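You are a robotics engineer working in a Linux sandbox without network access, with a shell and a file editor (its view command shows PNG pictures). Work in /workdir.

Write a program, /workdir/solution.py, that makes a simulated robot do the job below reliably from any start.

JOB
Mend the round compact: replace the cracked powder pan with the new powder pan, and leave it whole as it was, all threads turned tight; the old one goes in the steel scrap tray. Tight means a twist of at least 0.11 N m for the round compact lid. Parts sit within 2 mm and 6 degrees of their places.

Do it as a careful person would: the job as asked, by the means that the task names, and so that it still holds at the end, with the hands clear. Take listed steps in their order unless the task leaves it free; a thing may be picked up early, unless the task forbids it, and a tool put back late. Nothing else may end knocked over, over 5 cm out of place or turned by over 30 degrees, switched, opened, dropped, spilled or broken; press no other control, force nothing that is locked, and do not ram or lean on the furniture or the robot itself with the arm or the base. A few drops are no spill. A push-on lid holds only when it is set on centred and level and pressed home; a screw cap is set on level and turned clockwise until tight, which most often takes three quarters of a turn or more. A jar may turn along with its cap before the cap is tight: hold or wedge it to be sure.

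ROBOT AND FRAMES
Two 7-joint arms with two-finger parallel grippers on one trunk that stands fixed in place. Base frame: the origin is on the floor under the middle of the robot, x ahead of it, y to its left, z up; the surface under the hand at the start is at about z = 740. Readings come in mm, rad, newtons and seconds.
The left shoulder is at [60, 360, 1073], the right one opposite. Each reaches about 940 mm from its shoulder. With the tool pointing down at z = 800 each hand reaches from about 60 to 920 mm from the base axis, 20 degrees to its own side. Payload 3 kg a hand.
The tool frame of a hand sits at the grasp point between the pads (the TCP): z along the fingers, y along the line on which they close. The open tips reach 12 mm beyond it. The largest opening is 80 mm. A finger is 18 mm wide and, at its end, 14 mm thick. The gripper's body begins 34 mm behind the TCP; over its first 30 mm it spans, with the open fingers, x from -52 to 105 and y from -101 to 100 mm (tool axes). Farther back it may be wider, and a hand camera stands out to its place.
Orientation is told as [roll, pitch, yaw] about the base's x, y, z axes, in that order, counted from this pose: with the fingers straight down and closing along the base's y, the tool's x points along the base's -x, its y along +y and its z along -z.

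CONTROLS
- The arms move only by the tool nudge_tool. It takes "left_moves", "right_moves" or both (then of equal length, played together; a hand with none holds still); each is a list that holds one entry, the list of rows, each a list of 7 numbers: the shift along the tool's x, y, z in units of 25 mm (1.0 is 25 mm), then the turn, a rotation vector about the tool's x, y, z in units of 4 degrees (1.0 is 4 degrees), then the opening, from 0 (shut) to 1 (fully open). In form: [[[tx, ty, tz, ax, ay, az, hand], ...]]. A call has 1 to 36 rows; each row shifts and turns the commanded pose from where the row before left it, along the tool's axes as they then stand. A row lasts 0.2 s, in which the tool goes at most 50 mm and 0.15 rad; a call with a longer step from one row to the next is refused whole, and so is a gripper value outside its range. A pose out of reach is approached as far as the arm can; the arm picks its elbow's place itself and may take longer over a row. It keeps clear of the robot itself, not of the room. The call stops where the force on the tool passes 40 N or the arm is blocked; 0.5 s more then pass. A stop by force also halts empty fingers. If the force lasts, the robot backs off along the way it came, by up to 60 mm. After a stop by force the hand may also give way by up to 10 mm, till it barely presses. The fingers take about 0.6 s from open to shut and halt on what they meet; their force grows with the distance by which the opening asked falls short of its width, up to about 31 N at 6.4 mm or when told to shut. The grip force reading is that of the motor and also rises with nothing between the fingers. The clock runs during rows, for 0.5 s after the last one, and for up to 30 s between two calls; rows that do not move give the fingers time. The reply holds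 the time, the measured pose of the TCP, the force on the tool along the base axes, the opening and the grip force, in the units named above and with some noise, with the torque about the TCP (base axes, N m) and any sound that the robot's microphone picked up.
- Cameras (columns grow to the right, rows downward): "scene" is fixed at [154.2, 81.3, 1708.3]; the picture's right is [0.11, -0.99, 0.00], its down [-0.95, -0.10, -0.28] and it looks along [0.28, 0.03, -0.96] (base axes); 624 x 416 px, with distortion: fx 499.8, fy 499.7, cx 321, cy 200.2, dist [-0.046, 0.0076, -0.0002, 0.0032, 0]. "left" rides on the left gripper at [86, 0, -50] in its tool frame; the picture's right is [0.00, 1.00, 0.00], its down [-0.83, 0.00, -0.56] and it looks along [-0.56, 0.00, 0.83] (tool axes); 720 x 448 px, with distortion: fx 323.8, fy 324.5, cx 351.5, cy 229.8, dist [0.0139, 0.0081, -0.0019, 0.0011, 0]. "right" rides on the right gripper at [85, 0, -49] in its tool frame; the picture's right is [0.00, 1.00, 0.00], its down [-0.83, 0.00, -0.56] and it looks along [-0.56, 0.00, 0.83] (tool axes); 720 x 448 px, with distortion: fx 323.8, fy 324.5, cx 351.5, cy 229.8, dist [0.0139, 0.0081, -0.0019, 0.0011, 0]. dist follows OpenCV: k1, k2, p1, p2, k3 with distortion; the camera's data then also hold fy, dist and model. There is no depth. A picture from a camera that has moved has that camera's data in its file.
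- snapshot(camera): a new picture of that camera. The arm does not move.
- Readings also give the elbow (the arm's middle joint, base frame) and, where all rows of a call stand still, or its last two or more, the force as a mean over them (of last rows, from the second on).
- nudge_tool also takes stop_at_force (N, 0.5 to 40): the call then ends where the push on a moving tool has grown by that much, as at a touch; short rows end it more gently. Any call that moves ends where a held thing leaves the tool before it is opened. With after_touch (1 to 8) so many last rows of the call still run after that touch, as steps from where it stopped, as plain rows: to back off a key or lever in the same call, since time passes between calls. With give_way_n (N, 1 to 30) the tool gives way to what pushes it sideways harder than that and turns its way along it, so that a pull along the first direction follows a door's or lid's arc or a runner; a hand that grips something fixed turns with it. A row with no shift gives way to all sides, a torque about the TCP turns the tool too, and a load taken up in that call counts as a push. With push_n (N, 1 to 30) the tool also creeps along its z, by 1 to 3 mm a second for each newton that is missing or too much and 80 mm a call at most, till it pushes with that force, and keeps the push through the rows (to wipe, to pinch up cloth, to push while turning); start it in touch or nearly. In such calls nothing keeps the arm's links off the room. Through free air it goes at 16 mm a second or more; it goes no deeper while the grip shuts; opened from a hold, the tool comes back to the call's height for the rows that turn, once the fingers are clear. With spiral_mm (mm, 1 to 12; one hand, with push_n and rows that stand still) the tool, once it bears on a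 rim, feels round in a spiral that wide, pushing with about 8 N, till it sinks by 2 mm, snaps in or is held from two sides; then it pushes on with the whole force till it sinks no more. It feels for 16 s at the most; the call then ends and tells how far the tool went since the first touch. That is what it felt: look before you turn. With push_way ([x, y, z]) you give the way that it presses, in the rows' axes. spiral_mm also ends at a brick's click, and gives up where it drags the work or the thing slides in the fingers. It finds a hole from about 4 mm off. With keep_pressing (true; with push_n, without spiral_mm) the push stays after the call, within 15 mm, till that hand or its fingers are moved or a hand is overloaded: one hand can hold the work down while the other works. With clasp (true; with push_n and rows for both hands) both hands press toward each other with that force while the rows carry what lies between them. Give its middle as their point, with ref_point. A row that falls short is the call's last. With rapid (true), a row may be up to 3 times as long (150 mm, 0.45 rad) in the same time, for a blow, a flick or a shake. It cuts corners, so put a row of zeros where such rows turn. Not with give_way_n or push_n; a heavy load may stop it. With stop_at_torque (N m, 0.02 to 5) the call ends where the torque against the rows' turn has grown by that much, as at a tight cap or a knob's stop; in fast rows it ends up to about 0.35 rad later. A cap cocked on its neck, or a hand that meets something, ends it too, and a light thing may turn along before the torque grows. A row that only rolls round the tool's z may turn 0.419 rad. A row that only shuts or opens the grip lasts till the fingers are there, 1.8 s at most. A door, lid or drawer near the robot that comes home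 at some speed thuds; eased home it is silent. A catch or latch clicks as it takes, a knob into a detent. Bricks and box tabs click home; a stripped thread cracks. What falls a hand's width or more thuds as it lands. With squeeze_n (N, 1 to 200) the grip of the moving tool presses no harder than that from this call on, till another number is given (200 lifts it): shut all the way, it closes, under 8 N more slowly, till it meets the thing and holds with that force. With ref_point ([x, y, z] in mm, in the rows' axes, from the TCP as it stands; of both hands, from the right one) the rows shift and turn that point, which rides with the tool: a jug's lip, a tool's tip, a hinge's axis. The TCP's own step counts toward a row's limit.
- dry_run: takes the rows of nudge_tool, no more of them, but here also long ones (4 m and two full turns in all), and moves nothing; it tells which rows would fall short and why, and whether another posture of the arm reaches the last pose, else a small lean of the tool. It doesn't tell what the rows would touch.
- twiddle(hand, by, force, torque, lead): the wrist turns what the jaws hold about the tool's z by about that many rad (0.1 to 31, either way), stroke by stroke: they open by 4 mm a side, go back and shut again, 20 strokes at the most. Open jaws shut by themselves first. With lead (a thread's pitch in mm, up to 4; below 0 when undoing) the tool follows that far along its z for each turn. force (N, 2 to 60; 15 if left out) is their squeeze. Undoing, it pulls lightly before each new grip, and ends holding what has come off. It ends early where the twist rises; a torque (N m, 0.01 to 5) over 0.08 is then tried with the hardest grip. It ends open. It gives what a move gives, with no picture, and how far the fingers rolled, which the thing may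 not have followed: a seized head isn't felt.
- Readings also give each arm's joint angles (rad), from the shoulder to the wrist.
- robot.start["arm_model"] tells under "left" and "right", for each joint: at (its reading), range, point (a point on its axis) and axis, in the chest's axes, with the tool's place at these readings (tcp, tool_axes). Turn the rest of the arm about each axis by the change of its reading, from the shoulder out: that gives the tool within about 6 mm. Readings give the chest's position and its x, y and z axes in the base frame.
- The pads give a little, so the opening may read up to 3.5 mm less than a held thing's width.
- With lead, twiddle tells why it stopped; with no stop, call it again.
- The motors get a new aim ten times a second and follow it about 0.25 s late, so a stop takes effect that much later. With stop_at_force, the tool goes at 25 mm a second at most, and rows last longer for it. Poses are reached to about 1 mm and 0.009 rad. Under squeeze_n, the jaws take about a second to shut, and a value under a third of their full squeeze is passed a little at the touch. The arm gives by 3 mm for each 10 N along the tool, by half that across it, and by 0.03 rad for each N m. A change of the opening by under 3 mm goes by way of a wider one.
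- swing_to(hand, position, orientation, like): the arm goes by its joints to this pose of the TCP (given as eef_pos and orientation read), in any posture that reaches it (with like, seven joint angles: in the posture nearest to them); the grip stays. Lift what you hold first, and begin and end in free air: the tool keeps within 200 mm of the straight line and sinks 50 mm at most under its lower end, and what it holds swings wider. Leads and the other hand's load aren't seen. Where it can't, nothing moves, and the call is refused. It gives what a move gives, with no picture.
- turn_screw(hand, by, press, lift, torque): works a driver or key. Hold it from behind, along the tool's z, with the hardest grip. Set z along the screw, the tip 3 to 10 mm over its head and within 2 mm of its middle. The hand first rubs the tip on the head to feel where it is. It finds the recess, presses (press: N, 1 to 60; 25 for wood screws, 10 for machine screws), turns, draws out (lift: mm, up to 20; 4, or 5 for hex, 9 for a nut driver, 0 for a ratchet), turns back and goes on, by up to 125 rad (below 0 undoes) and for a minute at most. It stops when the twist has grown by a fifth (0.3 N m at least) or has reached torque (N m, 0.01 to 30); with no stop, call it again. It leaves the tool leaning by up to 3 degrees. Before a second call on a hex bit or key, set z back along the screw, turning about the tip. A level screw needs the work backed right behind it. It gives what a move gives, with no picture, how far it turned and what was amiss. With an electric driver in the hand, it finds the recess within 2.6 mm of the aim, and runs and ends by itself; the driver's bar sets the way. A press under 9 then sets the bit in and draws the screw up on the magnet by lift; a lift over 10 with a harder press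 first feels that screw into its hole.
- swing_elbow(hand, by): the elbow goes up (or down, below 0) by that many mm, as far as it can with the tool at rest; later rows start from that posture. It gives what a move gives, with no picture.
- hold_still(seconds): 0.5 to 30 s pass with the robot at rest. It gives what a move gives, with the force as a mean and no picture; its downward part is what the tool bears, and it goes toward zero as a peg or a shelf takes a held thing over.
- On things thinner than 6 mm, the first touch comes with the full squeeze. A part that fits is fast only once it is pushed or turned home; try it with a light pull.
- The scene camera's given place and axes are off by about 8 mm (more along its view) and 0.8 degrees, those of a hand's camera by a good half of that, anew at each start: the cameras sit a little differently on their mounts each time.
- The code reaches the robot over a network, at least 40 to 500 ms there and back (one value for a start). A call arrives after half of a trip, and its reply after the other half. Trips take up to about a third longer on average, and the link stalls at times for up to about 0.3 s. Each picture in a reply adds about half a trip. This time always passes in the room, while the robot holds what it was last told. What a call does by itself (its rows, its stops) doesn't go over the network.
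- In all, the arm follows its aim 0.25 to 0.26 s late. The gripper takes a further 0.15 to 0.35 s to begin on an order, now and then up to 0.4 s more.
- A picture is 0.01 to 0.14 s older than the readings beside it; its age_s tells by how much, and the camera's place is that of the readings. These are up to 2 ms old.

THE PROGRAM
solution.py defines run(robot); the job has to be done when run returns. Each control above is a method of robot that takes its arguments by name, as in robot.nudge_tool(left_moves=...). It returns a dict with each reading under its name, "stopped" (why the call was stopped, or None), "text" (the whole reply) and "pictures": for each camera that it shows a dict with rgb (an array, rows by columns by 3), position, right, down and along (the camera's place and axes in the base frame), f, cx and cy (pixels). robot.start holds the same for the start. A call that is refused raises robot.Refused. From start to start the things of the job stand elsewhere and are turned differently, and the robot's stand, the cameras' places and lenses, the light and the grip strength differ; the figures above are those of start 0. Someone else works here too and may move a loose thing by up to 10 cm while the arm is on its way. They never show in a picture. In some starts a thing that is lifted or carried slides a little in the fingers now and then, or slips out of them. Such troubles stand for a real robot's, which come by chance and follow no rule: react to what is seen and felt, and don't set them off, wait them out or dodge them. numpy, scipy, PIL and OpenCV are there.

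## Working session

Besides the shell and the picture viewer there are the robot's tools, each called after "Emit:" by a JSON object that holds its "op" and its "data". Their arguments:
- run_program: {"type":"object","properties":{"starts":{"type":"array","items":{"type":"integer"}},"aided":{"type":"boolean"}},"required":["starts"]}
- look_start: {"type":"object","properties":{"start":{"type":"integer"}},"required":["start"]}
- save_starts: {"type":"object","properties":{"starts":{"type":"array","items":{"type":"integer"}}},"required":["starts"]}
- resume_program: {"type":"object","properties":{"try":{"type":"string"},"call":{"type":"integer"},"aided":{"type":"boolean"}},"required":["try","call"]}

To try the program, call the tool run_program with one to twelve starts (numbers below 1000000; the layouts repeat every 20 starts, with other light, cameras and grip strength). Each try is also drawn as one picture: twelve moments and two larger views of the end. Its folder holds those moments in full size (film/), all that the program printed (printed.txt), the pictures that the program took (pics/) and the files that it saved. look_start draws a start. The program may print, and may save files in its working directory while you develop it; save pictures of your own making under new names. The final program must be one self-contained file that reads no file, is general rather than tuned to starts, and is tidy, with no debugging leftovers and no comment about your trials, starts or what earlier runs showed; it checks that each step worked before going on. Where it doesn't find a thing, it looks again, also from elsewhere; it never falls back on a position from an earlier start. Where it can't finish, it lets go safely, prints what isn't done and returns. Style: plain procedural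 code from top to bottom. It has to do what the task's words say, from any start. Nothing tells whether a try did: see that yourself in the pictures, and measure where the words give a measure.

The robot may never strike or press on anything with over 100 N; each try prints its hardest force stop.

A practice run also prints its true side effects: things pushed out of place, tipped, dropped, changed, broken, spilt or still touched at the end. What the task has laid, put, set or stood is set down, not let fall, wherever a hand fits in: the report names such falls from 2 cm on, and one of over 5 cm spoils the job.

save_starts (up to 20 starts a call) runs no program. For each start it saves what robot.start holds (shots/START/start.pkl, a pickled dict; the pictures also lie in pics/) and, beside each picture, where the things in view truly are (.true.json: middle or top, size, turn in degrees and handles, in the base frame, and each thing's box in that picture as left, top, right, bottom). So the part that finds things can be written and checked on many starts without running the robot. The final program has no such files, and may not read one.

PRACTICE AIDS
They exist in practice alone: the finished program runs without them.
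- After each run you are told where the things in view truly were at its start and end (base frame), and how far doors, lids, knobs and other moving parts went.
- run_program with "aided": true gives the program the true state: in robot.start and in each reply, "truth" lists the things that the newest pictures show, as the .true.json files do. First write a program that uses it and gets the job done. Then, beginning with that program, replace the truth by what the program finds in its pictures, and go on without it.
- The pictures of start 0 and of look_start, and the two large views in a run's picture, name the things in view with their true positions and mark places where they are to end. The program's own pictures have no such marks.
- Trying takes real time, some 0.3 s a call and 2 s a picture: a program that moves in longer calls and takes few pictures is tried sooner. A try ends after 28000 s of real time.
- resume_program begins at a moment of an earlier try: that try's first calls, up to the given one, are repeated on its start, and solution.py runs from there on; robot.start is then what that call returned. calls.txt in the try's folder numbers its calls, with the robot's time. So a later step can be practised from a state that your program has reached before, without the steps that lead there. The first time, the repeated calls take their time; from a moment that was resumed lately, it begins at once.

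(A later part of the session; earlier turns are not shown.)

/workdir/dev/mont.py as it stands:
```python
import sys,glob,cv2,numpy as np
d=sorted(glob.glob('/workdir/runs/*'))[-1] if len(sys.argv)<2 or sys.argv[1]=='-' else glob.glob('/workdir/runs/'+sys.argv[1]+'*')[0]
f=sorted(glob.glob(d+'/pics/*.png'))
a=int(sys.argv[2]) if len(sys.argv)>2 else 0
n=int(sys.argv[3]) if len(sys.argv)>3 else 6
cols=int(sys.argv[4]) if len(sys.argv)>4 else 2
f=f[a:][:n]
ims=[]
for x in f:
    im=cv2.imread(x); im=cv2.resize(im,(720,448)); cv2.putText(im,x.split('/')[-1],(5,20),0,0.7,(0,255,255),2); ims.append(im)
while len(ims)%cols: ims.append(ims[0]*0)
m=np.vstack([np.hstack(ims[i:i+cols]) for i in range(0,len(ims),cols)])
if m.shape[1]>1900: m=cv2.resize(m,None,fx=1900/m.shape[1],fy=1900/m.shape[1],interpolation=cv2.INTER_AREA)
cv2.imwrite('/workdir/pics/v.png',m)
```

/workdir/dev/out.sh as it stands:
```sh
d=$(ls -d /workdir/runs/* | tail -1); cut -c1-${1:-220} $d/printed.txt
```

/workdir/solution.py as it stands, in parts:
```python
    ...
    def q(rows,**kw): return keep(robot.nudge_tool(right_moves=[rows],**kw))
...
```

Emit:
{"op": "resume_program", "data": {"try": "012_start0", "call": 100, "aided": true}}

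```text
start 0: the program ran to its end; ended at 196 s after 47 calls; force stops 0; side effects: pot cracked is still touched; picture: runs/014_start0/film.png
truly, at the start (base frame, mm): round compact base middle [388.0, 12.0, 760.0], turned -130.0 degrees; new powder pan middle [397.0, 104.0, 758.0], turned 2.0 degrees; round compact lid middle [388.0, 12.0, 780.0], turned -130.0 degrees; scrap tray top [504.0, 231.0, 756.0], turned -90.0 degrees; steel scrap tray middle [504.0, 231.0, 759.0], turned -90.0 degrees; compact leaflet middle [739.0, 70.0, 873.0], turned -96.0 degrees; repairs work board middle [434.0, 66.0, 746.0], turned -90.0 degrees; black sock tray middle [585.0, -425.0, 757.0], turned -90.0 degrees
truly, at the end (base frame, mm): round compact base middle [389.0, 10.0, 760.0], turned -115.0 degrees; new powder pan middle [397.0, 104.0, 758.0], turned 2.0 degrees; powder puff middle [470.0, -90.0, 757.0], turned -117.0 degrees; gold bezel middle [470.0, 1.0, 758.0], turned -116.0 degrees; round compact lid middle [388.0, -90.0, 768.0], turned 170.0 degrees; cracked powder pan middle [389.0, 15.0, 783.0], turned -114.0 degrees; scrap tray top [504.0, 231.0, 756.0], turned -90.0 degrees; repairs work board middle [434.0, 66.0, 746.0], turned -90.0 degrees; steel scrap tray middle [504.0, 231.0, 759.0], turned -90.0 degrees; compact leaflet middle [739.0, 70.0, 873.0], turned -96.0 degrees
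0 3 [388.8, 11.4, 790.3]
  touch [388.7, 10.7, 782.4] F [-0.1, 0.0, 1.0] [([388, 11, 760], 0), ([389, 11, 771], 1)] stopped in row 9 (ri
  push [389.0, 10.9, 782.2] F [-1.0, -0.4, 4.9] [([388, 11, 760], 0), ([389, 11, 771], 1)]
0.7 3 [388.7, 12.6, 789.1]
  touch [388.6, 12.4, 785.2] F [-0.6, -1.2, -0.1] [([388, 12, 760], 0), ([389, 12, 773], 0)] stopped in row 6 (ri
  push [389.1, 12.8, 782.2] F [-0.7, -2.2, 7.1] [([389, 12, 760], 0), ([389, 13, 770], 0)]
-0.7 2 [389.1, 10.7, 789.8]
  touch [388.7, 10.4, 782.5] F [-0.3, 0.7, 0.4] [([389, 11, 760], 0), ([389, 11, 771], 0)] stopped in row 9 (ri
  push [389.1, 10.7, 782.3] F [-0.8, -0.4, 6.1] [([389, 12, 760], 0), ([389, 11, 770], 0)]
1.4 2 [388.8, 12.7, 789.8]
  touch [388.5, 12.9, 785.2] F [0.3, -1.0, 0.2] [([389, 12, 760], 0), ([388, 13, 773], 1)] stopped in row 7 (ri
  push [388.9, 13.2, 782.3] F [-1.0, -1.0, 5.3] [([389, 13, 760], 0), ([389, 13, 771], 1)]
-1.4 0 [389.2, 10.0, 789.3]
  touch [389.4, 9.8, 787.2] F [0.4, 0.3, -0.3] [([389, 13, 760], 0), ([389, 10, 776], 0)] stopped in row 4 (ri
  push [389.4, 9.8, 782.3] F [0.6, -1.0, 2.2] [([389, 11, 760], 0), ([389, 10, 770], 0)]
2.1 0 [388.8, 13.9, 789.3]
  touch [388.9, 13.8, 787.4] F [0.7, -0.7, -0.1] [([389, 11, 760], 0), ([389, 14, 775], 0)] stopped in row 4 (ri
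  push [389.2, 14.3, 787.3] F [-0.6, -1.3, 4.7] [([389, 11, 760], 0), ([389, 14, 775], 0)]
-2.1 1 [388.8, 9.1, 789.7]
  touch [389.0, 9.0, 785.6] F [0.0, 0.6, 0.4] [([389, 10, 760], 0), ([389, 9, 774], 1)] stopped in row 7 (ri
  push [388.9, 9.4, 782.4] F [-0.1, -1.0, 6.9] [([389, 10, 760], 0), ([389, 10, 770], 1)]
3 3 [388.8, 15.1, 789.5]
  touch [388.9, 15.0, 787.2] F [0.0, -0.6, 0.9] [([389, 10, 760], 0), ([389, 15, 775], 0)] stopped in row 4 (ri
  push [389.1, 15.4, 787.1] F [-1.3, -1.0, 4.8] [([389, 10, 760], 0), ([389, 15, 775], 0)]
```

```bash
cd /workdir; sh dev/out.sh 150 | head -8
```

```text
0 3 [388.8, 11.4, 790.3]
  touch [388.7, 10.7, 782.4] F [-0.1, 0.0, 1.0] [([388, 11, 760], 0), ([389, 11, 771], 1)] stopped in row 9 (ri
  push [389.0, 10.9, 782.2] F [-1.0, -0.4, 4.9] [([388, 11, 760], 0), ([389, 11, 771], 1)]
0.7 3 [388.7, 12.6, 789.1]
  touch [388.6, 12.4, 785.2] F [-0.6, -1.2, -0.1] [([388, 12, 760], 0), ([389, 12, 773], 0)] stopped in row 6 (ri
  push [389.1, 12.8, 782.2] F [-0.7, -2.2, 7.1] [([389, 12, 760], 0), ([389, 13, 770], 0)]
-0.7 2 [389.1, 10.7, 789.8]
  touch [388.7, 10.4, 782.5] F [-0.3, 0.7, 0.4] [([389, 11, 760], 0), ([389, 11, 771], 0)] stopped in row 9 (ri
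```

```bash
cd /workdir; cat > dev/motion.py <<'EOF'
from types import SimpleNamespace

import cv2
import numpy as np
from scipy.optimize import least_squares
from scipy.spatial.transform import Rotation

DOWN = np.diag([-1.0, 1.0, -1.0])
UP = np.array([0.0, 0.0, 1.0])
TIP = 12.0
GIVE = 0.3


def attitude(yaw, lean=0.0):
    return Rotation.from_euler("yz", [lean, yaw], degrees=True).as_matrix() @ DOWN


def wrap(angle, period=360.0):
    return (angle + period / 2) % period - period / 2


def read(arm, reply):
    side = arm.side
    arm.pos = np.array(reply[side + "_eef_pos"], float)
    arm.rot = Rotation.from_euler("xyz", reply[side + "_orientation"]).as_matrix() @ DOWN
    arm.load = reply[side + "_wrist_force"][2]
    arm.twist = reply[side + "_ft_torque"][2]
    arm.width = reply[side + "_gripper_width"]
    arm.squeeze = reply[side + "_finger_force"]
    arm.wrist = reply[side + "_joint angles"][6]
    arm.stopped = reply["stopped"]
    arm.heard += " ".join(line for line in reply["text"].splitlines() if line.startswith("heard"))


def new_arm(robot, side):
    arm = SimpleNamespace(robot=robot, side=side, heard="", lean=0.0, opening=80.0)
    read(arm, robot.start)
    arm.aim = arm.pos.copy()
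    arm.yaw = np.degrees(robot.start[side + "_orientation"][2])
    return arm


def move(arm, to=None, yaw=None, lean=0.0, step=30.0, turn=8.0, rows=1, **options):
    to = arm.aim.copy() if to is None else np.array(to, float)
    yaw = arm.yaw if yaw is None else yaw
    start, yaw0, lean0 = arm.aim.copy(), arm.yaw, arm.lean
    count = int(np.ceil(max(rows, np.linalg.norm(to - start) / step, np.hypot(yaw - yaw0, lean - lean0) / turn)))
    frames = [attitude(yaw0 + (yaw - yaw0) * k, lean0 + (lean - lean0) * k) for k in np.linspace(0, 1, count + 1)]
    table = [[*(a.T @ (to - start) / count / 25).tolist(),
              *(Rotation.from_matrix(a.T @ b).as_rotvec(degrees=True) / 4).tolist(), arm.opening / 80]
             for a, b in zip(frames, frames[1:])]
    for first in range(0, count, 36):
        rep = arm.robot.nudge_tool(**{arm.side + "_moves": [table[first:first + 36]]}, **options)
        read(arm, rep); LOG(arm, rep, options)
        if arm.stopped:
            break
    arm.aim, arm.yaw, arm.lean = to, yaw, lean
    if arm.stopped:
        way = to - start
        arm.aim = start + way * np.clip((arm.pos - start) @ way / max(way @ way, 1e-9), 0, 1)
        arm.yaw = getyaw(arm, rep, yaw0, yaw)
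    if "push_n" in options:
        arm.aim[2] = arm.pos[2] - GIVE * max(arm.load, 0.0)
    elif abs(arm.load) < 3:
        arm.aim = np.where(abs(arm.pos - arm.aim) > 2.0, arm.pos, arm.aim)
    return not arm.stopped


def getyaw(arm, rep, yaw0, yaw):
    middle = (yaw0 + yaw) / 2
    return middle + wrap(np.degrees(rep[arm.side + "_orientation"][2]) - middle) if yaw != yaw0 else yaw


def grip(arm, opening, squeeze=200):
    arm.opening = opening
    move(arm, squeeze_n=squeeze)


def align(arm, xy):
    for _ in range(4):
        miss = np.append(xy - arm.pos[:2], 0.0)
        if np.linalg.norm(miss) < 0.45:
            break
        move(arm, arm.aim + 0.8 * miss)


def wrist_span(arm):
    model = arm.robot.start["arm_model"][arm.side]
    sense = np.sign(model["axis"][6][2])
    ends = sorted(arm.yaw + np.degrees(sense * (end - arm.wrist)) for end in model["range"][6])
    return ends[0] + 14, ends[1] - 14


def LOG(arm, rep, options):
    extra = [l[:150] for l in rep['text'].split('\n') if not l.startswith(('left_', 'right_', 'chest', 'time_s', 'right joints', 'left joints'))]
    print('  ', arm.side[0], rep['time_s'], arm.pos, round(np.degrees(rep[arm.side + "_orientation"][2])), 'F', rep[arm.side + "_wrist_force"], 'Tz', arm.twist, 'w', arm.width, arm.squeeze, options or '', *extra)
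EOF
cat > dev/aided.py <<'EOF'
import pickle
T = {}
REC = []
def look(arm, tag):
    r = arm.robot.snapshot(camera=arm.side)
    t = r['truth']
    now = {x['name']: x for x in t if 'centre' in x}
    for k, x in now.items():
        if k in T and np.linalg.norm(np.array(x['centre']) - T[k]['centre']) > 6 and k != HELD[0]:
            print('MOVED', k, T[k]['centre'], x['centre'], x['tilt'])
    T.update(now)
    REC.append(dict(tag=tag, side=arm.side, pos=arm.pos, rot=arm.rot, width=arm.width, pic=r['pictures'][arm.side], truth=dict(T), held=HELD[0]))
    if HELD[0] and HELD[0] in now: print('HELD', tag, HELD[0], np.round(arm.rot.T @ (np.array(now[HELD[0]]['centre']) - arm.pos), 1), now[HELD[0]]['tilt'])
HELD = [None]
LID, BASE, PUFF, BEZ, OLD, NEW, TRAY = 'round compact lid', 'round compact base', 'powder puff', 'gold bezel', 'cracked powder pan', 'new powder pan', 'steel scrap tray'
GZ = {LID: 24, PUFF: 16, BEZ: 14.5, OLD: 18, NEW: 18}
def C(n): return np.array(T[n]['centre'], float)
def foot(n): return C(n)[2] - T[n]['size'][2] / 2
def hover(arm, n, yaw):
    for _ in range(3):
        c = C(n); z = foot(n) + GZ[n]
        move(arm, [*arm.aim[:2], max(arm.aim[2], z + 35, 812)])
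        move(arm, [*c[:2], max(z + 35, 812)], yaw)
        look(arm, 'hover ' + n)
        if np.linalg.norm(C(n) - c) < 4: break
    return np.array([*C(n)[:2], foot(n) + GZ[n]])
def take(arm, n, yaw=0, squeeze=200):
    p = hover(arm, n, yaw)
    arm.opening = min(80, T[n]['size'][0] + 16)
    move(arm, p, step=5, stop_at_force=4); align(arm, p[:2])
    grip(arm, 0, squeeze); HELD[0] = n
    look(arm, 'gripped ' + n)
def carry(arm, n, xy, z, onto=None, push=0):
    h = 797 + GZ[n]
    move(arm, [*arm.aim[:2], h], step=8); look(arm, 'lifted ' + n)
    move(arm, [*(xy - 45 * arm.rot[:2, 0]), h], step=20); look(arm, 'beyond ' + n)
    if onto: xy = C(onto)[:2]
    if arm.width < 30: raise RuntimeError('lost')
    move(arm, [*xy, h], step=20)
    move(arm, [*xy, z + GZ[n] + (9 if n != LID else 12)], step=5, stop_at_force=3); align(arm, xy); look(arm, 'over ' + n)
    move(arm, arm.aim - 14 * UP, step=1.25, stop_at_force=2.5)
    if push: move(arm, rows=5, push_n=push); move(arm, [*arm.aim[:2], arm.pos[2]])
def release(arm, n):
    grip(arm, min(80, T[n]['size'][0] + 16)); look(arm, 'released ' + n); HELD[0] = None
    move(arm, arm.aim + 35 * UP); arm.opening = 80; look(arm, 'after ' + n)
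def spot(taken):
    b = C('repairs work board'); best = None
    for x in np.arange(b[0] - 110, b[0] + 100, 5):
        for y in np.arange(b[1] - 175, b[1] + 175, 5):
            p = np.array([x, y])
            if all(np.linalg.norm(p - q[:2]) > r for q, r in taken):
                d = np.linalg.norm(p - C(BASE)[:2])
                if best is None or d < best[0]: best = d, p
    return best[1]
def job(robot):
    arms = {s: new_arm(robot, s) for s in ('left', 'right')}
    for s, y in (('left', 190), ('right', -190)):
        move(arms[s], [480, y, 1070], 0, 24); look(arms[s], 'survey')
    pts = [C(n)[:2] for n in (LID, NEW, TRAY)]
    far = {s: max(np.linalg.norm(p - [60, y]) for p in pts) for s, y in (('left', 360), ('right', -360))}
    side = min(far, key=far.get); arm = arms[side]; sg = 1 if side == 'right' else -1
    move(arms['left' if side == 'right' else 'right'], [380, 480 * sg, 1070], 0, 0)
    c = C(LID)
    move(arm, [*c[:2], 900], 0); look(arm, 'first')
    c = C(LID)
    for yaw, lean, dx, dy, z in ((0, 20, 0, 0, 845), (60, 0, 25, -30, 835), (120, 15, 0, 30, 850), (120, -10, 0, 0, 830), (0, 0, 0, 0, 830)):
        R = attitude(yaw * sg)
        move(arm, [*(c[:2] - dx * R[:2, 0] + dy * R[:2, 1]), z], yaw * sg, lean); look(arm, 'calib')
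    lo, hi = wrist_span(arm); print('span', lo, hi)
    take(arm, LID, lo)
    for k in range(2):
        if k == 0:
            move(arm, rows=4, push_n=19); move(arm, yaw=lo + 48, push_n=19)
        move(arm, yaw=lo + 292, turn=14, push_n=7)
        move(arm, [*arm.aim[:2], arm.pos[2]])
        if k == 0:
            grip(arm, 80); move(arm, yaw=lo, turn=22); grip(arm, 0)
    look(arm, 'unscrewed')
    move(arm, arm.aim + 30 * UP, step=5); move(arm, yaw=0, turn=20); look(arm, 'opened')
    taken = [(C(BASE), 100), (C(NEW), 85), (C(TRAY), 130)]
    for n in (LID, PUFF, BEZ):
        if n == PUFF: take(arm, n)
        if n == BEZ:
            take(arm, n, squeeze=3); move(arm, rows=10, push_n=14); move(arm, rows=2, squeeze_n=200); move(arm, arm.aim + 7 * UP, step=2.5)
        p = spot(taken); taken.append((p, 95 if n == LID else 85))
        carry(arm, n, p, 752); release(arm, n)
    take(arm, OLD); carry(arm, OLD, C(TRAY)[:2], 755, TRAY); release(arm, OLD)
    d = C(NEW) - C(BASE); yaw = wrap(np.degrees(np.arctan2(d[1], d[0])), 180) if np.linalg.norm(d) < 95 else 0
    if yaw * sg < -50: yaw += 180 * sg
    take(arm, NEW, yaw); carry(arm, NEW, C(BASE)[:2], 764, BASE, 6); release(arm, NEW)
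    take(arm, BEZ); carry(arm, BEZ, C(BASE)[:2], 769, BASE, 14); release(arm, BEZ)
    take(arm, PUFF); carry(arm, PUFF, C(BASE)[:2], 779, BASE, 3); release(arm, PUFF)
    take(arm, LID); move(arm, [*arm.aim[:2], 821], step=8); move(arm, yaw=hi, turn=20)
    carry(arm, LID, C(BASE)[:2], 767, BASE, 6)
    move(arm, yaw=hi - 292, turn=14, push_n=7, stop_at_torque=0.15)
    move(arm, [*arm.aim[:2], arm.pos[2]]); grip(arm, 80); move(arm, [*arm.aim[:2], 790], yaw=hi, turn=22); grip(arm, 0)
    move(arm, yaw=hi - 200, turn=14, push_n=7, stop_at_torque=0.15)
    move(arm, rows=4, push_n=19)
    for i in range(12):
        move(arm, yaw=arm.yaw - 7, rows=2, push_n=19)
        rep = robot.nudge_tool(**{side + '_moves': [[[0, 0, 0, 0, 0, 0, 0]] * 3]}); read(arm, rep)
        t = {x['name']: x for x in rep['truth']}
        print('TIGHT', arm.twist, arm.load, arm.pos[2], [(t[k]['yaw'], t[k]['centre'][2]) for k in (BASE, LID) if k in t])
    move(arm, [*arm.aim[:2], arm.pos[2]]); release(arm, LID)
    move(arm, arm.aim + 100 * UP, 0, turn=8)
def run(robot):
    try: job(robot)
    except RuntimeError as e: print('FAIL', e)
    finally: pickle.dump(REC, open('rec.pkl', 'wb'))
EOF
cat dev/motion.py dev/aided.py > solution.py; df -h /workdir | tail -1
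```

```text
/dev/vda        252G  1.5G   80G   2% /
```

Emit:
{"op": "run_program", "data": {"starts": [1], "aided": true}}

```text
start 1: the program ran to its end; ended at 365 s after 256 calls; force stops 0; side effects: none; picture: runs/015_start1/film.png
truly, at the start (base frame, mm): round compact base middle [378.0, -9.0, 760.0], turned -121.0 degrees; new powder pan middle [391.0, -160.0, 758.0], turned 150.0 degrees; round compact lid middle [378.0, -9.0, 780.0], turned -121.0 degrees; scrap tray top [497.0, 64.0, 756.0], turned -172.0 degrees; black sock tray middle [585.0, -425.0, 757.0], turned -90.0 degrees; steel scrap tray middle [497.0, 64.0, 759.0], turned -172.0 degrees; repairs work board middle [445.0, 40.0, 746.0], turned -90.0 degrees; compact leaflet middle [742.0, -32.0, 873.0], turned -89.0 degrees; white guest towel middle [546.0, -650.0, 757.0]
truly, at the end (base frame, mm): round compact base middle [379.0, -19.0, 864.0], turned -113.0 degrees; new powder pan middle [379.0, -19.0, 875.0], turned 154.0 degrees; round compact lid middle [379.0, -17.0, 884.0], turned -67.0 degrees; cracked powder pan middle [497.0, 64.0, 762.0], turned -117.0 degrees; scrap tray top [497.0, 64.0, 756.0], turned -172.0 degrees; repairs work board middle [445.0, 40.0, 746.0], turned -90.0 degrees; steel scrap tray middle [497.0, 64.0, 759.0], turned -172.0 degrees; compact leaflet middle [742.0, -32.0, 873.0], turned -89.0 degrees

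   r 325.6 [380.1  -6.6 787.5] 46 F [-3.1, -1.3, 18.1] Tz 0.02 w 57.8 37.9 {'push_n': 19}
   r 326.9 [380.5  -6.4 787.8] 40 F [-2.2, -1.1, 18.8] Tz -0.02 w 57.8 38.2 {'push_n': 19}
TIGHT 0.02 18.6 787.8 [(-120.0, 760.0), (-28.0, 780.0)]
   r 329.5 [380.9  -6.1 787.8] 32 F [0.2, -3.1, 17.5] Tz -0.01 w 57.8 38.0 {'push_n': 19}
TIGHT 0.01 18.3 787.6 [(-120.0, 760.0), (-35.0, 780.0)]
   r 332.1 [381.   -5.9 787.5] 25 F [-1.8, -3.3, 20.7] Tz 0.03 w 57.8 37.9 {'push_n': 19}
TIGHT 0.03 21.2 787.5 [(-120.0, 760.0), (-42.0, 780.0)]
   r 334.8 [381.4  -5.7 787.5] 18 F [-0.9, -1.0, 20.1] Tz 0.01 w 57.8 38.0 {'push_n': 19}
TIGHT -0.01 19.6 787.6 [(-121.0, 760.0), (-49.0, 780.0)]
   r 337.5 [381.5  -5.5 787.5] 11 F [-0.1, -0.9, 19.8] Tz 0.05 w 57.8 37.9 {'push_n': 19}
TIGHT -0.02 19.2 787.5 [(-121.0, 760.0), (-56.0, 780.0)]
   r 340.1 [381.5  -5.5 787.5] 5 F [-0.2, 0.7, 19.9] Tz 0.05 w 57.8 37.8 {'push_n': 19}
TIGHT 0.03 20.0 787.5 [(-122.0, 760.0), (-63.0, 780.0)]
   r 342.8 [381.6  -5.3 787.4] -2 F [2.3, -2.0, 17.0] Tz 0.11 w 57.8 37.6 {'push_n': 19}
TIGHT 0.03 17.2 787.4 [(-123.0, 760.0), (-70.0, 780.0)]
   r 345.5 [381.9  -5.3 787.6] -9 F [3.8, 0.4, 16.6] Tz 0.13 w 57.8 37.9 {'push_n': 19}
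TIGHT 0.09 17.6 787.6 [(-126.0, 760.0), (-77.0, 780.0)]
   r 348.2 [382.4  -5.8 787.2] -16 F [1.5, -0.6, 17.9] Tz 0.2 w 57.8 38.2 {'push_n': 19}
TIGHT 0.02 17.4 787.2 [(-130.0, 760.0), (-84.0, 780.0)]
   r 350.9 [383.2  -6.3 787.3] -23 F [5.6, -3.3, 20.1] Tz 0.16 w 57.8 38.5 {'push_n': 19}
TIGHT 0.08 20.1 787.3 [(-137.0, 760.0), (-91.0, 780.0)]
   r 353.7 [383.1  -6.9 787.3] -30 F [3.6, -4.1, 19.4] Tz 0.16 w 57.8 37.7 {'push_n': 19}
TIGHT 0.04 20.4 787.3 [(-144.0, 760.0), (-98.0, 780.0)]
   r 356.3 [382.7  -7.1 787.3] -37 F [4.2, -5.3, 19.4] Tz 0.18 w 57.8 38.1 {'push_n': 19}
TIGHT -0.01 19.9 787.2 [(-151.0, 760.0), (-105.0, 780.0)]
   r 358.8 [381.4  -6.9 787.7] -38 F [4.1, -0.7, 7.0] Tz 0.05 w 57.8 37.8 
   r 360.6 [381.3  -6.7 787.7] -38 F [0.6, -0.9, -0.1] Tz 0.0 w 75.2 0.1 {'squeeze_n': 200}
MOVED new powder pan [379.0, -8.0, 770.0] [376.0, -13.0, 772.0] 2
HELD released round compact lid round compact lid [ 0.4 -8.2  6.7] 2
   r 362.4 [379.   -7.7 819.4] -38 F [0.5, 0.4, -0.3] Tz -0.03 w 75.2 0.1 
MOVED round compact base [377.0, -12.0, 762.0] [374.0, -13.0, 793.0] 2
MOVED new powder pan [376.0, -13.0, 772.0] [374.0, -14.0, 803.0] 2
MOVED round compact lid [376.0, -13.0, 781.0] [374.0, -14.0, 813.0] 2
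   r 364.7 [379.6  -7.9 919.7] 0 F [0.2, 1.1, -0.5] Tz -0.02 w 80.0 0.0
```

```bash
cd /workdir; d=$(ls -d runs/* | tail -1); ls $d; grep -E "^(MOVED|HELD|FAIL|TIGHT|span)|heard|reach" $d/printed.txt | cut -c1-170
```

```text
calls.txt
film
film.png
pics
printed.txt
rec.pkl
solution.py
span -53.777469417205594 246.22253364574652
HELD gripped round compact lid round compact lid [-0.3  0.2  8.2] 0
HELD unscrewed round compact lid [0.8 0.5 7.1] 0
HELD opened round compact lid [0.6 0.2 7.2] 0
HELD lifted round compact lid round compact lid [0.7 0.2 7.1] 0
HELD beyond round compact lid round compact lid [0.5 0.7 7.2] 0
HELD over round compact lid round compact lid [ 0.9 -0.2  7.4] 0
HELD released round compact lid round compact lid [1.  0.3 7.4] 0
HELD gripped powder puff powder puff [ 0.1  0.1 10.5] 0
HELD lifted powder puff powder puff [-0.5 -0.1 10.4] 0
HELD beyond powder puff powder puff [-0.2 -0.3 10. ] 0
HELD over powder puff powder puff [ 0.4 -0.2 10.6] 0
HELD released powder puff powder puff [-0.3 -0.5 11. ] 0
HELD gripped gold bezel gold bezel [-0.2  0.3  8. ] 0
   r 129.1 [378.3  -7.3 781. ] 0 F [-0.5, -0.9, 12.9] Tz -0.01 w 49.4 36.4 {'squeeze_n': 200} heard: pop
HELD lifted gold bezel gold bezel [0.  0.1 5.9] 0
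HELD beyond gold bezel gold bezel [ 0.8 -0.4  5.3] 0
HELD over gold bezel gold bezel [0.4 0.2 6.1] 0
HELD released gold bezel gold bezel [0.2 0.1 6.3] 0
HELD gripped cracked powder pan cracked powder pan [ 0.4 -0.2 10.4] 0
HELD lifted cracked powder pan cracked powder pan [-0.2  0.6 10.8] 0
HELD beyond cracked powder pan cracked powder pan [ 0.8 -0.2 10.9] 0
HELD over cracked powder pan cracked powder pan [ 0.8  0.1 11.4] 0
HELD released cracked powder pan cracked powder pan [ 0.6  0.3 11.4] 0
MOVED gold bezel [535.0, -65.0, 758.0] [519.0, -128.0, 758.0] 0
HELD gripped new powder pan new powder pan [-0.2  0.1 10.8] 0
HELD lifted new powder pan new powder pan [-0.5  0.5 10.5] 0
HELD beyond new powder pan new powder pan [-0.2  0.2 11.5] 0
HELD over new powder pan new powder pan [-0.   0.1 11.1] 0
HELD released new powder pan new powder pan [-0.1 -0.8 10.6] 0
HELD gripped gold bezel gold bezel [0.1 0.2 6.2] 1
HELD lifted gold bezel gold bezel [-0.4  0.2  6.2] 1
HELD beyond gold bezel gold bezel [-0.1  0.6  6.2] 1
HELD over gold bezel gold bezel [-0.1 -0.4  5.9] 1
   r 239.2 [377.8  -8.1 781.4] 0 F [-2.8, -2.7, 12.9] Tz 0.01 w 49.3 37.9 {'push_n': 14} heard: snap
HELD released gold bezel gold bezel [0.2 0.1 5.9] 0
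HELD gripped powder puff powder puff [0.9 0.1 8.1] 1
HELD lifted powder puff powder puff [0.6 0.1 8.5] 1
HELD beyond powder puff powder puff [0.7 0.3 8.5] 1
HELD over powder puff powder puff [0.9 0.2 8.1] 1
HELD released powder puff powder puff [ 0.6 -0.4  9.6] 0
HELD gripped round compact lid round compact lid [ 0.1 -0.3  8.3] 0
HELD lifted round compact lid round compact lid [-0.7  0.1  7.6] 0
HELD beyond round compact lid round compact lid [ 0.2 -0.1  8. ] 0
HELD over round compact lid round compact lid [0.3 0.1 8.1] 0
TIGHT 0.02 18.6 787.8 [(-120.0, 760.0), (-28.0, 780.0)]
TIGHT 0.01 18.3 787.6 [(-120.0, 760.0), (-35.0, 780.0)]
TIGHT 0.03 21.2 787.5 [(-120.0, 760.0), (-42.0, 780.0)]
TIGHT -0.01 19.6 787.6 [(-121.0, 760.0), (-49.0, 780.0)]
TIGHT -0.02 19.2 787.5 [(-121.0, 760.0), (-56.0, 780.0)]
TIGHT 0.03 20.0 787.5 [(-122.0, 760.0), (-63.0, 780.0)]
TIGHT 0.03 17.2 787.4 [(-123.0, 760.0), (-70.0, 780.0)]
TIGHT 0.09 17.6 787.6 [(-126.0, 760.0), (-77.0, 780.0)]
TIGHT 0.02 17.4 787.2 [(-130.0, 760.0), (-84.0, 780.0)]
TIGHT 0.08 20.1 787.3 [(-137.0, 760.0), (-91.0, 780.0)]
TIGHT 0.04 20.4 787.3 [(-144.0, 760.0), (-98.0, 780.0)]
TIGHT -0.01 19.9 787.2 [(-151.0, 760.0), (-105.0, 780.0)]
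MOVED new powder pan [379.0, -8.0, 770.0] [376.0, -13.0, 772.0] 2
HELD released round compact lid round compact lid [ 0.4 -8.2  6.7] 2
MOVED round compact base [377.0, -12.0, 762.0] [374.0, -13.0, 793.0] 2
MOVED new powder pan [376.0, -13.0, 772.0] [374.0, -14.0, 803.0] 2
MOVED round compact lid [376.0, -13.0, 781.0] [374.0, -14.0, 813.0] 2
```

```bash
cd /workdir; d=runs/015_start1; python3 dev/mont.py 015 -4 4 2; grep -n "push_n" $d/printed.txt | head -8 | cut -c1-150
```

```text
20:   r 39.8 [378.   -8.4 788. ] -54 F [-4.1, -5.1, 16.8] Tz 0.0 w 58.0 37.7 {'push_n': 19}
21:   r 41.8 [378.6  -8.1 788.2] -6 F [-3.7, -4.2, 19.9] Tz 0.01 w 58.0 37.8 {'push_n': 19}
22:   r 46.3 [378.4  -8.  790.1] -122 F [-1.0, 0.7, 7.8] Tz 0.02 w 58.0 38.2 {'push_n': 7}
27:   r 59.8 [377.8  -8.7 790.8] -122 F [-1.5, -1.9, 9.8] Tz -0.04 w 58.4 38.1 {'push_n': 7}
74:   r 127.8 [378.3  -7.6 781. ] 0 F [0.0, -3.3, 12.5] Tz 0.0 w 50.0 4.6 {'push_n': 14}
129:   r 207.2 [377.4  -7.5 781.5] 0 F [-0.9, -1.8, 5.1] Tz 0.0 w 38.5 38.0 {'push_n': 6}
152:   r 239.2 [377.8  -8.1 781.4] 0 F [-2.8, -2.7, 12.9] Tz 0.01 w 49.3 37.9 {'push_n': 14} heard: snap
175:   r 270.8 [378.6  -7.6 794.5] 0 F [-0.9, 0.0, 3.6] Tz 0.01 w 40.4 38.5 {'push_n': 3}
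```

View /workdir/pics/v.png

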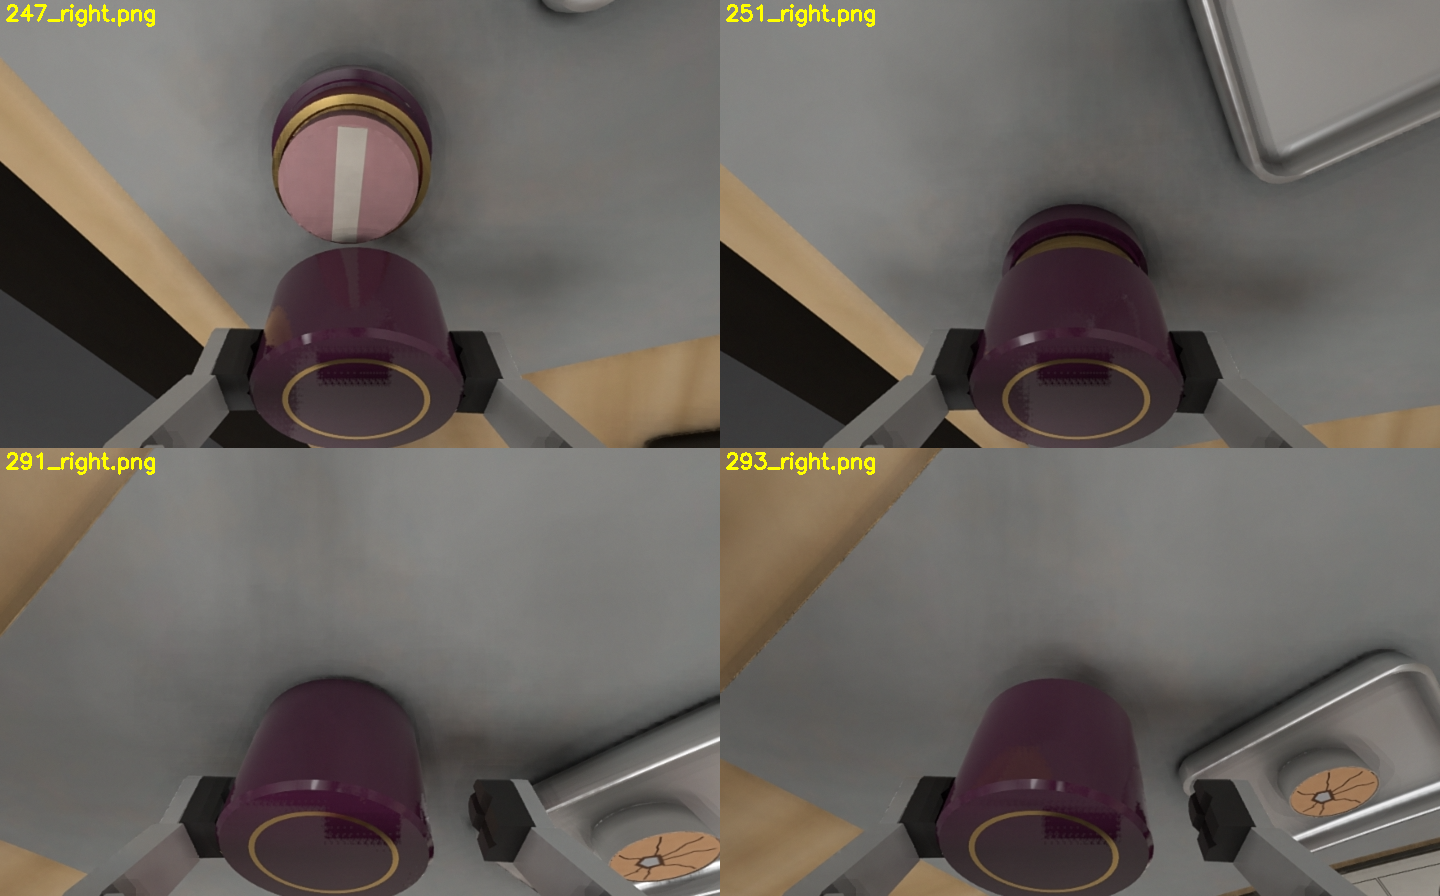

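```bash
cd /workdir; tail -8 runs/015_start1/calls.txt; cat > dev/e2.py <<'EOF'
def LOG(arm, rep, options):
    t = {x['name']: x for x in rep['truth']}
    print(arm.pos, 'F', rep[arm.side + "_wrist_force"], 'w', arm.width, arm.squeeze, [(t[k]['centre'],t[k]['yaw'],t[k]['tilt']) for k in ('round compact lid',) if k in t], arm.heard)
def run(robot):
    arm = new_arm(robot, 'right'); arm.opening=0
    for w in (57,58,60,62,66,70):
        arm.opening=w; move(arm, rows=2)
    robot.snapshot(camera='right')
    grip(arm,0,5)
    grip(arm,70)
    grip(arm,0,5)
    move(arm,yaw=arm.yaw-8)
    grip(arm,70)
    move(arm,yaw=arm.yaw+20)
EOF
cat dev/motion.py dev/e2.py > solution.py
```

```text
249 356.3 s nudge_tool
250 357.7 s nudge_tool
251 358.8 s nudge_tool
252 360.6 s nudge_tool
253 361.0 s snapshot
254 362.4 s nudge_tool
255 362.7 s snapshot
256 364.7 s nudge_tool
```

Emit:
{"op": "resume_program", "data": {"try": "015_start1", "call": 251, "aided": true}}

```text
start 1: the program ran to its end; ended at 378 s after 13 calls; force stops 11, the hardest at 40 N; side effects: none; picture: runs/016_start1/film.png
truly, at the start (base frame, mm): round compact base middle [378.0, -9.0, 760.0], turned -121.0 degrees; new powder pan middle [391.0, -160.0, 758.0], turned 150.0 degrees; round compact lid middle [378.0, -9.0, 780.0], turned -121.0 degrees; scrap tray top [497.0, 64.0, 756.0], turned -172.0 degrees; black sock tray middle [585.0, -425.0, 757.0], turned -90.0 degrees; steel scrap tray middle [497.0, 64.0, 759.0], turned -172.0 degrees; repairs work board middle [445.0, 40.0, 746.0], turned -90.0 degrees; compact leaflet middle [742.0, -32.0, 873.0], turned -89.0 degrees; white guest towel middle [546.0, -650.0, 757.0]
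truly, at the end (base frame, mm): round compact base middle [294.0, 90.0, 760.0], turned -2.0 degrees; new powder pan middle [393.0, 66.0, 758.0], turned 155.0 degrees; round compact lid middle [294.0, 90.0, 784.0], turned -146.0 degrees; scrap tray top [497.0, 64.0, 756.0], turned -172.0 degrees; repairs work board middle [445.0, 41.0, 746.0], turned -90.0 degrees; steel scrap tray middle [497.0, 64.0, 759.0], turned -172.0 degrees; compact leaflet middle [742.0, -32.0, 873.0], turned -89.0 degrees
[376.7 -13.1 764.4] F [-0.5, -0.4, 1.1] w 57.1 0.0 [([294.0, 90.0, 784.0], -146.0, 0)] 
[376.8 -13.1 764.5] F [-0.5, 0.7, -0.1] w 57.1 0.1 [([294.0, 90.0, 784.0], -146.0, 0)] 
[376.7 -13.1 764.5] F [0.1, -0.2, 0.6] w 60.1 0.1 [([294.0, 90.0, 784.0], -146.0, 0)] 
[376.8 -13.1 764.5] F [-0.7, 0.5, -0.3] w 62.0 0.0 [([294.0, 90.0, 784.0], -146.0, 0)] 
[376.8 -13.1 764.5] F [0.8, -0.7, -0.3] w 66.4 0.0 [([294.0, 90.0, 784.0], -146.0, 0)] 
[376.8 -13.1 764.5] F [0.7, -0.9, -0.4] w 70.3 0.0 [([294.0, 90.0, 784.0], -146.0, 0)] 
[376.8 -13.1 764.5] F [0.2, -0.1, -0.5] w 9.0 0.1 [([294.0, 90.0, 784.0], -146.0, 0)] 
[376.8 -13.1 764.5] F [-0.8, -0.2, -0.1] w 70.4 0.1 [([294.0, 90.0, 784.0], -146.0, 0)] 
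[376.8 -13.1 764.5] F [0.1, -0.8, 0.7] w 0.0 18.3 [([294.0, 90.0, 784.0], -146.0, 0)] 
[377.1 -12.8 764.4] F [-0.9, -3.6, 4.1] w 0.0 18.1 [([294.0, 90.0, 784.0], -146.0, 0)] 
[377.2 -12.7 764.2] F [-0.6, -1.7, 0.1] w 47.1 0.0 [([294.0, 90.0, 784.0], -146.0, 0)] 
[377.6 -12.7 764.2] F [0.8, 0.1, -1.2] w 70.5 0.0 [([294.0, 90.0, 784.0], -146.0, 0)]
```

```bash
cd /workdir; cat > dev/e2.py <<'EOF'
TT={}
def LOG(arm, rep, options):
    TT.update({x['name']: x for x in rep['truth'] if 'centre' in x})
def run(robot):
    arm = new_arm(robot, 'right'); L='round compact lid'
    TT.update({x['name']: x for x in robot.start['truth'] if 'centre' in x})
    C=lambda: np.array(TT[L]['centre'])
    move(arm,[*C()[:2],860]); robot.snapshot(camera='right'); move(arm,[*C()[:2],850]); move(arm,[*C()[:2],788],step=10)
    rng=np.random.default_rng(0)
    for sq in [200]*12+[28]*12:
        move(arm,[*C()[:2],788],yaw=rng.uniform(20,100),turn=20)
        grip(arm,0,sq); w=arm.width; z0=arm.pos[2]
        move(arm,rows=4,push_n=20)
        tz=[]
        for i in range(3):
            move(arm,yaw=arm.yaw-8,rows=2,push_n=20); tz.append(arm.twist)
        w2=arm.width; f=arm.squeeze; dz=arm.pos[2]-z0
        move(arm,[*arm.aim[:2],arm.pos[2]])
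        c=C(); grip(arm,80); d=np.linalg.norm(C()-c)
        print(sq,f,w,w2,'dz %.1f'%dz,tz,'moved %.1f'%d, TT[L]['yaw']-TT['round compact base']['yaw'],arm.heard)
        if d>4:
            robot.snapshot(camera='right')
            for name in ('regrip','turn','push'):
                grip(arm,0,6)
                if name=='turn': move(arm,yaw=arm.yaw-8,push_n=6); move(arm,[*arm.aim[:2],arm.pos[2]])
                if name=='push': move(arm,rows=2,push_n=12); move(arm,[*arm.aim[:2],arm.pos[2]])
                c=C(); grip(arm,80); d=np.linalg.norm(C()-c); print('   ',name,d)
                if d<4: break
            else: return
EOF
cat dev/motion.py dev/e2.py > solution.py
```

```text
(no output)
```

Emit:
{"op": "run_program", "data": {"starts": [1], "aided": true}}

```text
start 1: the program crashed; ended at 102 s after 69 calls; force stops 0; side effects: none; picture: runs/017_start1/film.png
truly, at the start (base frame, mm): round compact base middle [378.0, -9.0, 760.0], turned -121.0 degrees; new powder pan middle [391.0, -160.0, 758.0], turned 150.0 degrees; round compact lid middle [378.0, -9.0, 780.0], turned -121.0 degrees; scrap tray top [497.0, 64.0, 756.0], turned -172.0 degrees; black sock tray middle [585.0, -425.0, 757.0], turned -90.0 degrees; steel scrap tray middle [497.0, 64.0, 759.0], turned -172.0 degrees; repairs work board middle [445.0, 40.0, 746.0], turned -90.0 degrees; compact leaflet middle [742.0, -32.0, 873.0], turned -89.0 degrees; white guest towel middle [546.0, -650.0, 757.0]
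truly, at the end (base frame, mm): round compact base middle [387.0, 1.0, 760.0], turned 48.0 degrees; new powder pan middle [391.0, -160.0, 758.0], turned 150.0 degrees; round compact lid middle [387.0, 1.0, 780.0], turned 48.0 degrees; scrap tray top [497.0, 64.0, 756.0], turned -172.0 degrees; repairs work board middle [445.0, 40.0, 746.0], turned -90.0 degrees; steel scrap tray middle [497.0, 64.0, 759.0], turned -172.0 degrees; compact leaflet middle [742.0, -32.0, 873.0], turned -89.0 degrees
200 37.5 57.4 57.4 dz -0.5 [0.11, 0.22, 0.16] moved 1.0 0.0 
200 37.8 57.6 57.6 dz -0.6 [0.22, 0.28, 0.25] moved 0.0 0.0 
200 38.0 57.2 57.2 dz -0.3 [0.19, 0.17, 0.24] moved 0.0 0.0 
200 38.0 56.9 56.9 dz -0.4 [0.08, 0.15, 0.17] moved 0.0 0.0 
200 37.7 57.5 57.5 dz -0.2 [0.24, 0.15, 0.18] moved 0.0 0.0 
200 37.8 58.0 58.0 dz -0.5 [0.15, 0.17, 0.19] moved 0.0 0.0 
200 37.6 57.8 57.8 dz -0.2 [0.18, 0.24, 0.19] moved 0.0 0.0 
200 38.2 57.9 57.9 dz -0.4 [0.16, 0.17, 0.23] moved 0.0 0.0 
Traceback (most recent call last):
  File "solution.py", line 107, in run
    move(arm,[*C()[:2],788],yaw=rng.uniform(20,100),turn=20)
    ~~~~^^^^^^^^^^^^^^^^^^^^^^^^^^^^^^^^^^^^^^^^^^^^^^^^^^^^
  File "solution.py", line 53, in move
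    rep = arm.robot.nudge_tool(**{arm.side + "_moves": [table[first:first + 36]]}, **options)
Refused: row 1 steps farther than a row can; nothing moved
```

```bash
cd /workdir; sed -i 's/move(arm,\[\*C()\[:2\],788\],yaw=rng.uniform(20,100),turn=20)/move(arm,[*C()[:2],788]); move(arm,yaw=rng.uniform(20,100),turn=20)/; s/\[200\]\*12+\[28\]\*12/[200]*30+[28]*8/; s/default_rng(0)/default_rng(1)/' dev/e2.py
python3 - <<'EOF'
s=open('/workdir/dev/e2.py').read()
s=s.replace("print(sq,f,w,w2,'dz %.1f'%dz,tz,'moved %.1f'%d, TT[L]['yaw']-TT['round compact base']['yaw'],arm.heard)","print(sq,w,w2,'%.1f'%dz,tz,'%.0f'%d, int(wrap(TT[L]['yaw']-arm.yaw)),arm.heard)")
open('/workdir/dev/e2.py','w').write(s)
EOF
cat dev/motion.py dev/e2.py > solution.py
```

```text
(no output)
```

Emit:
{"op": "run_program", "data": {"starts": [1], "aided": true}}

```text
start 1: the program ran to its end; ended at 501 s after 346 calls; force stops 0; side effects: none; picture: runs/018_start1/film.png
truly, at the start (base frame, mm): round compact base middle [378.0, -9.0, 760.0], turned -121.0 degrees; new powder pan middle [391.0, -160.0, 758.0], turned 150.0 degrees; round compact lid middle [378.0, -9.0, 780.0], turned -121.0 degrees; scrap tray top [497.0, 64.0, 756.0], turned -172.0 degrees; black sock tray middle [585.0, -425.0, 757.0], turned -90.0 degrees; steel scrap tray middle [497.0, 64.0, 759.0], turned -172.0 degrees; repairs work board middle [445.0, 40.0, 746.0], turned -90.0 degrees; compact leaflet middle [742.0, -32.0, 873.0], turned -89.0 degrees; white guest towel middle [546.0, -650.0, 757.0]
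truly, at the end (base frame, mm): round compact base middle [448.0, 19.0, 760.0], turned 77.0 degrees; new powder pan middle [391.0, -159.0, 758.0], turned 150.0 degrees; round compact lid middle [448.0, 19.0, 780.0], turned 77.0 degrees; scrap tray top [520.0, 66.0, 756.0], turned -160.0 degrees; repairs work board middle [445.0, 41.0, 746.0], turned -90.0 degrees; steel scrap tray middle [520.0, 66.0, 759.0], turned -160.0 degrees; compact leaflet middle [742.0, -32.0, 873.0], turned -89.0 degrees
200 57.9 57.9 -0.5 [0.18, 0.21, 0.22] 1 178 
200 57.6 56.9 -1.2 [0.12, 0.17, 0.19] 0 122 
200 57.7 57.7 -0.2 [0.16, 0.16, 0.21] 0 163 
200 57.7 57.3 -0.6 [0.16, 0.14, 0.18] 0 78 
200 57.7 57.7 -0.2 [0.18, 0.17, 0.23] 1 104 
200 57.9 57.9 -0.6 [0.18, 0.16, 0.27] 0 71 
200 57.5 57.5 -0.3 [0.2, 0.2, 0.17] 1 14 
200 58.2 58.2 -0.6 [0.14, 0.19, 0.2] 0 25 
200 57.0 57.0 -0.2 [0.14, 0.12, 0.18] 0 -10 
200 57.7 57.7 -0.6 [0.17, 0.2, 0.15] 0 7 
200 57.9 57.9 -0.3 [0.18, 0.17, 0.15] 0 -74 
200 57.5 56.9 -0.6 [0.22, 0.19, 0.16] 1 -81 
200 58.1 58.1 -0.2 [0.15, 0.24, 0.33] 0 -87 
200 57.6 57.4 -0.5 [0.15, 0.2, 0.22] 0 -147 
200 58.2 58.2 -0.1 [0.13, 0.17, 0.15] 0 -132 
200 57.3 57.3 -0.1 [0.11, 0.17, 0.22] 0 -168 
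200 57.3 57.3 -0.2 [0.19, 0.16, 0.24] 1 -167 
200 56.8 56.8 0.0 [0.09, 0.14, 0.19] 1 146 
200 57.9 57.9 -0.1 [0.17, 0.16, 0.26] 1 139 
200 58.2 58.2 -0.3 [0.18, 0.14, 0.18] 0 111 
200 58.2 58.2 -0.4 [0.22, 0.15, 0.13] 0 47 
200 57.6 57.6 -0.2 [0.17, 0.2, 0.15] 1 61 
200 58.0 58.0 -0.5 [0.23, 0.14, 0.23] 0 21 
200 57.9 57.9 -0.4 [0.12, 0.22, 0.21] 0 -42 
200 57.9 58.0 -0.3 [0.14, 0.15, 0.16] 0 -64 
200 57.9 57.9 -0.2 [0.22, 0.24, 0.22] 0 -69 
200 56.8 56.8 -0.3 [0.2, 0.19, 0.19] 1 -79 
200 57.0 57.2 -0.6 [0.19, 0.15, 0.18] 0 -81 
200 57.6 57.6 -0.5 [0.19, 0.21, 0.18] 0 -95 
200 58.0 58.0 -0.2 [0.13, 0.18, 0.27] 0 175 
28 57.9 57.2 -3.7 [0.2, 0.18, 0.26] 1 -168 
28 58.4 58.4 -1.2 [0.23, 0.18, 0.11] 0 -159 
28 58.0 58.4 -4.0 [0.17, 0.29, 0.15] 1 140 
28 57.6 57.5 -1.7 [0.13, 0.16, 0.23] 0 103 
28 58.3 57.4 -5.3 [0.08, 0.04, 0.21] 1 100 
28 57.7 57.4 -3.3 [0.11, 0.15, 0.18] 1 56 
28 57.6 57.4 -0.8 [0.16, 0.19, 0.19] 0 101 
28 58.1 58.1 -0.4 [0.2, 0.18, 0.16] 0 38
```

```bash
cd /workdir; python3 - <<'EOF'
s=open('dev/aided.py').read()
a=s.index("    for i in range(12):"); b=s.index("    move(arm, [*arm.aim[:2], arm.pos[2]]); release(arm, LID)")
s=s[:a]+"""    move(arm, yaw=hi - 292, turn=4, push_n=20, stop_at_torque=0.1)
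    move(arm, rows=3, push_n=20)
    for i in range(3):
        move(arm, yaw=arm.yaw - 9, rows=2, push_n=20)
"""+s[b:]
s=s.replace("if k in T and np.linalg.norm(np.array(x['centre']) - T[k]['centre']) > 6 and k != HELD[0]:","if k in T and np.linalg.norm(np.array(x['centre']) - T[k]['centre']) > 6 and k != HELD[0]:")
s=s.replace("print('MOVED', k,","print('MOVED', tag, '|', k,")
open('dev/aided.py','w').write(s)
EOF
cat >> dev/aided.py <<'EOF'
_job = job
def job(robot):
    try: _job(robot)
    finally: print('.\n' * 1000)
EOF
cat dev/motion.py dev/aided.py > solution.py
```

```text
(no output)
```

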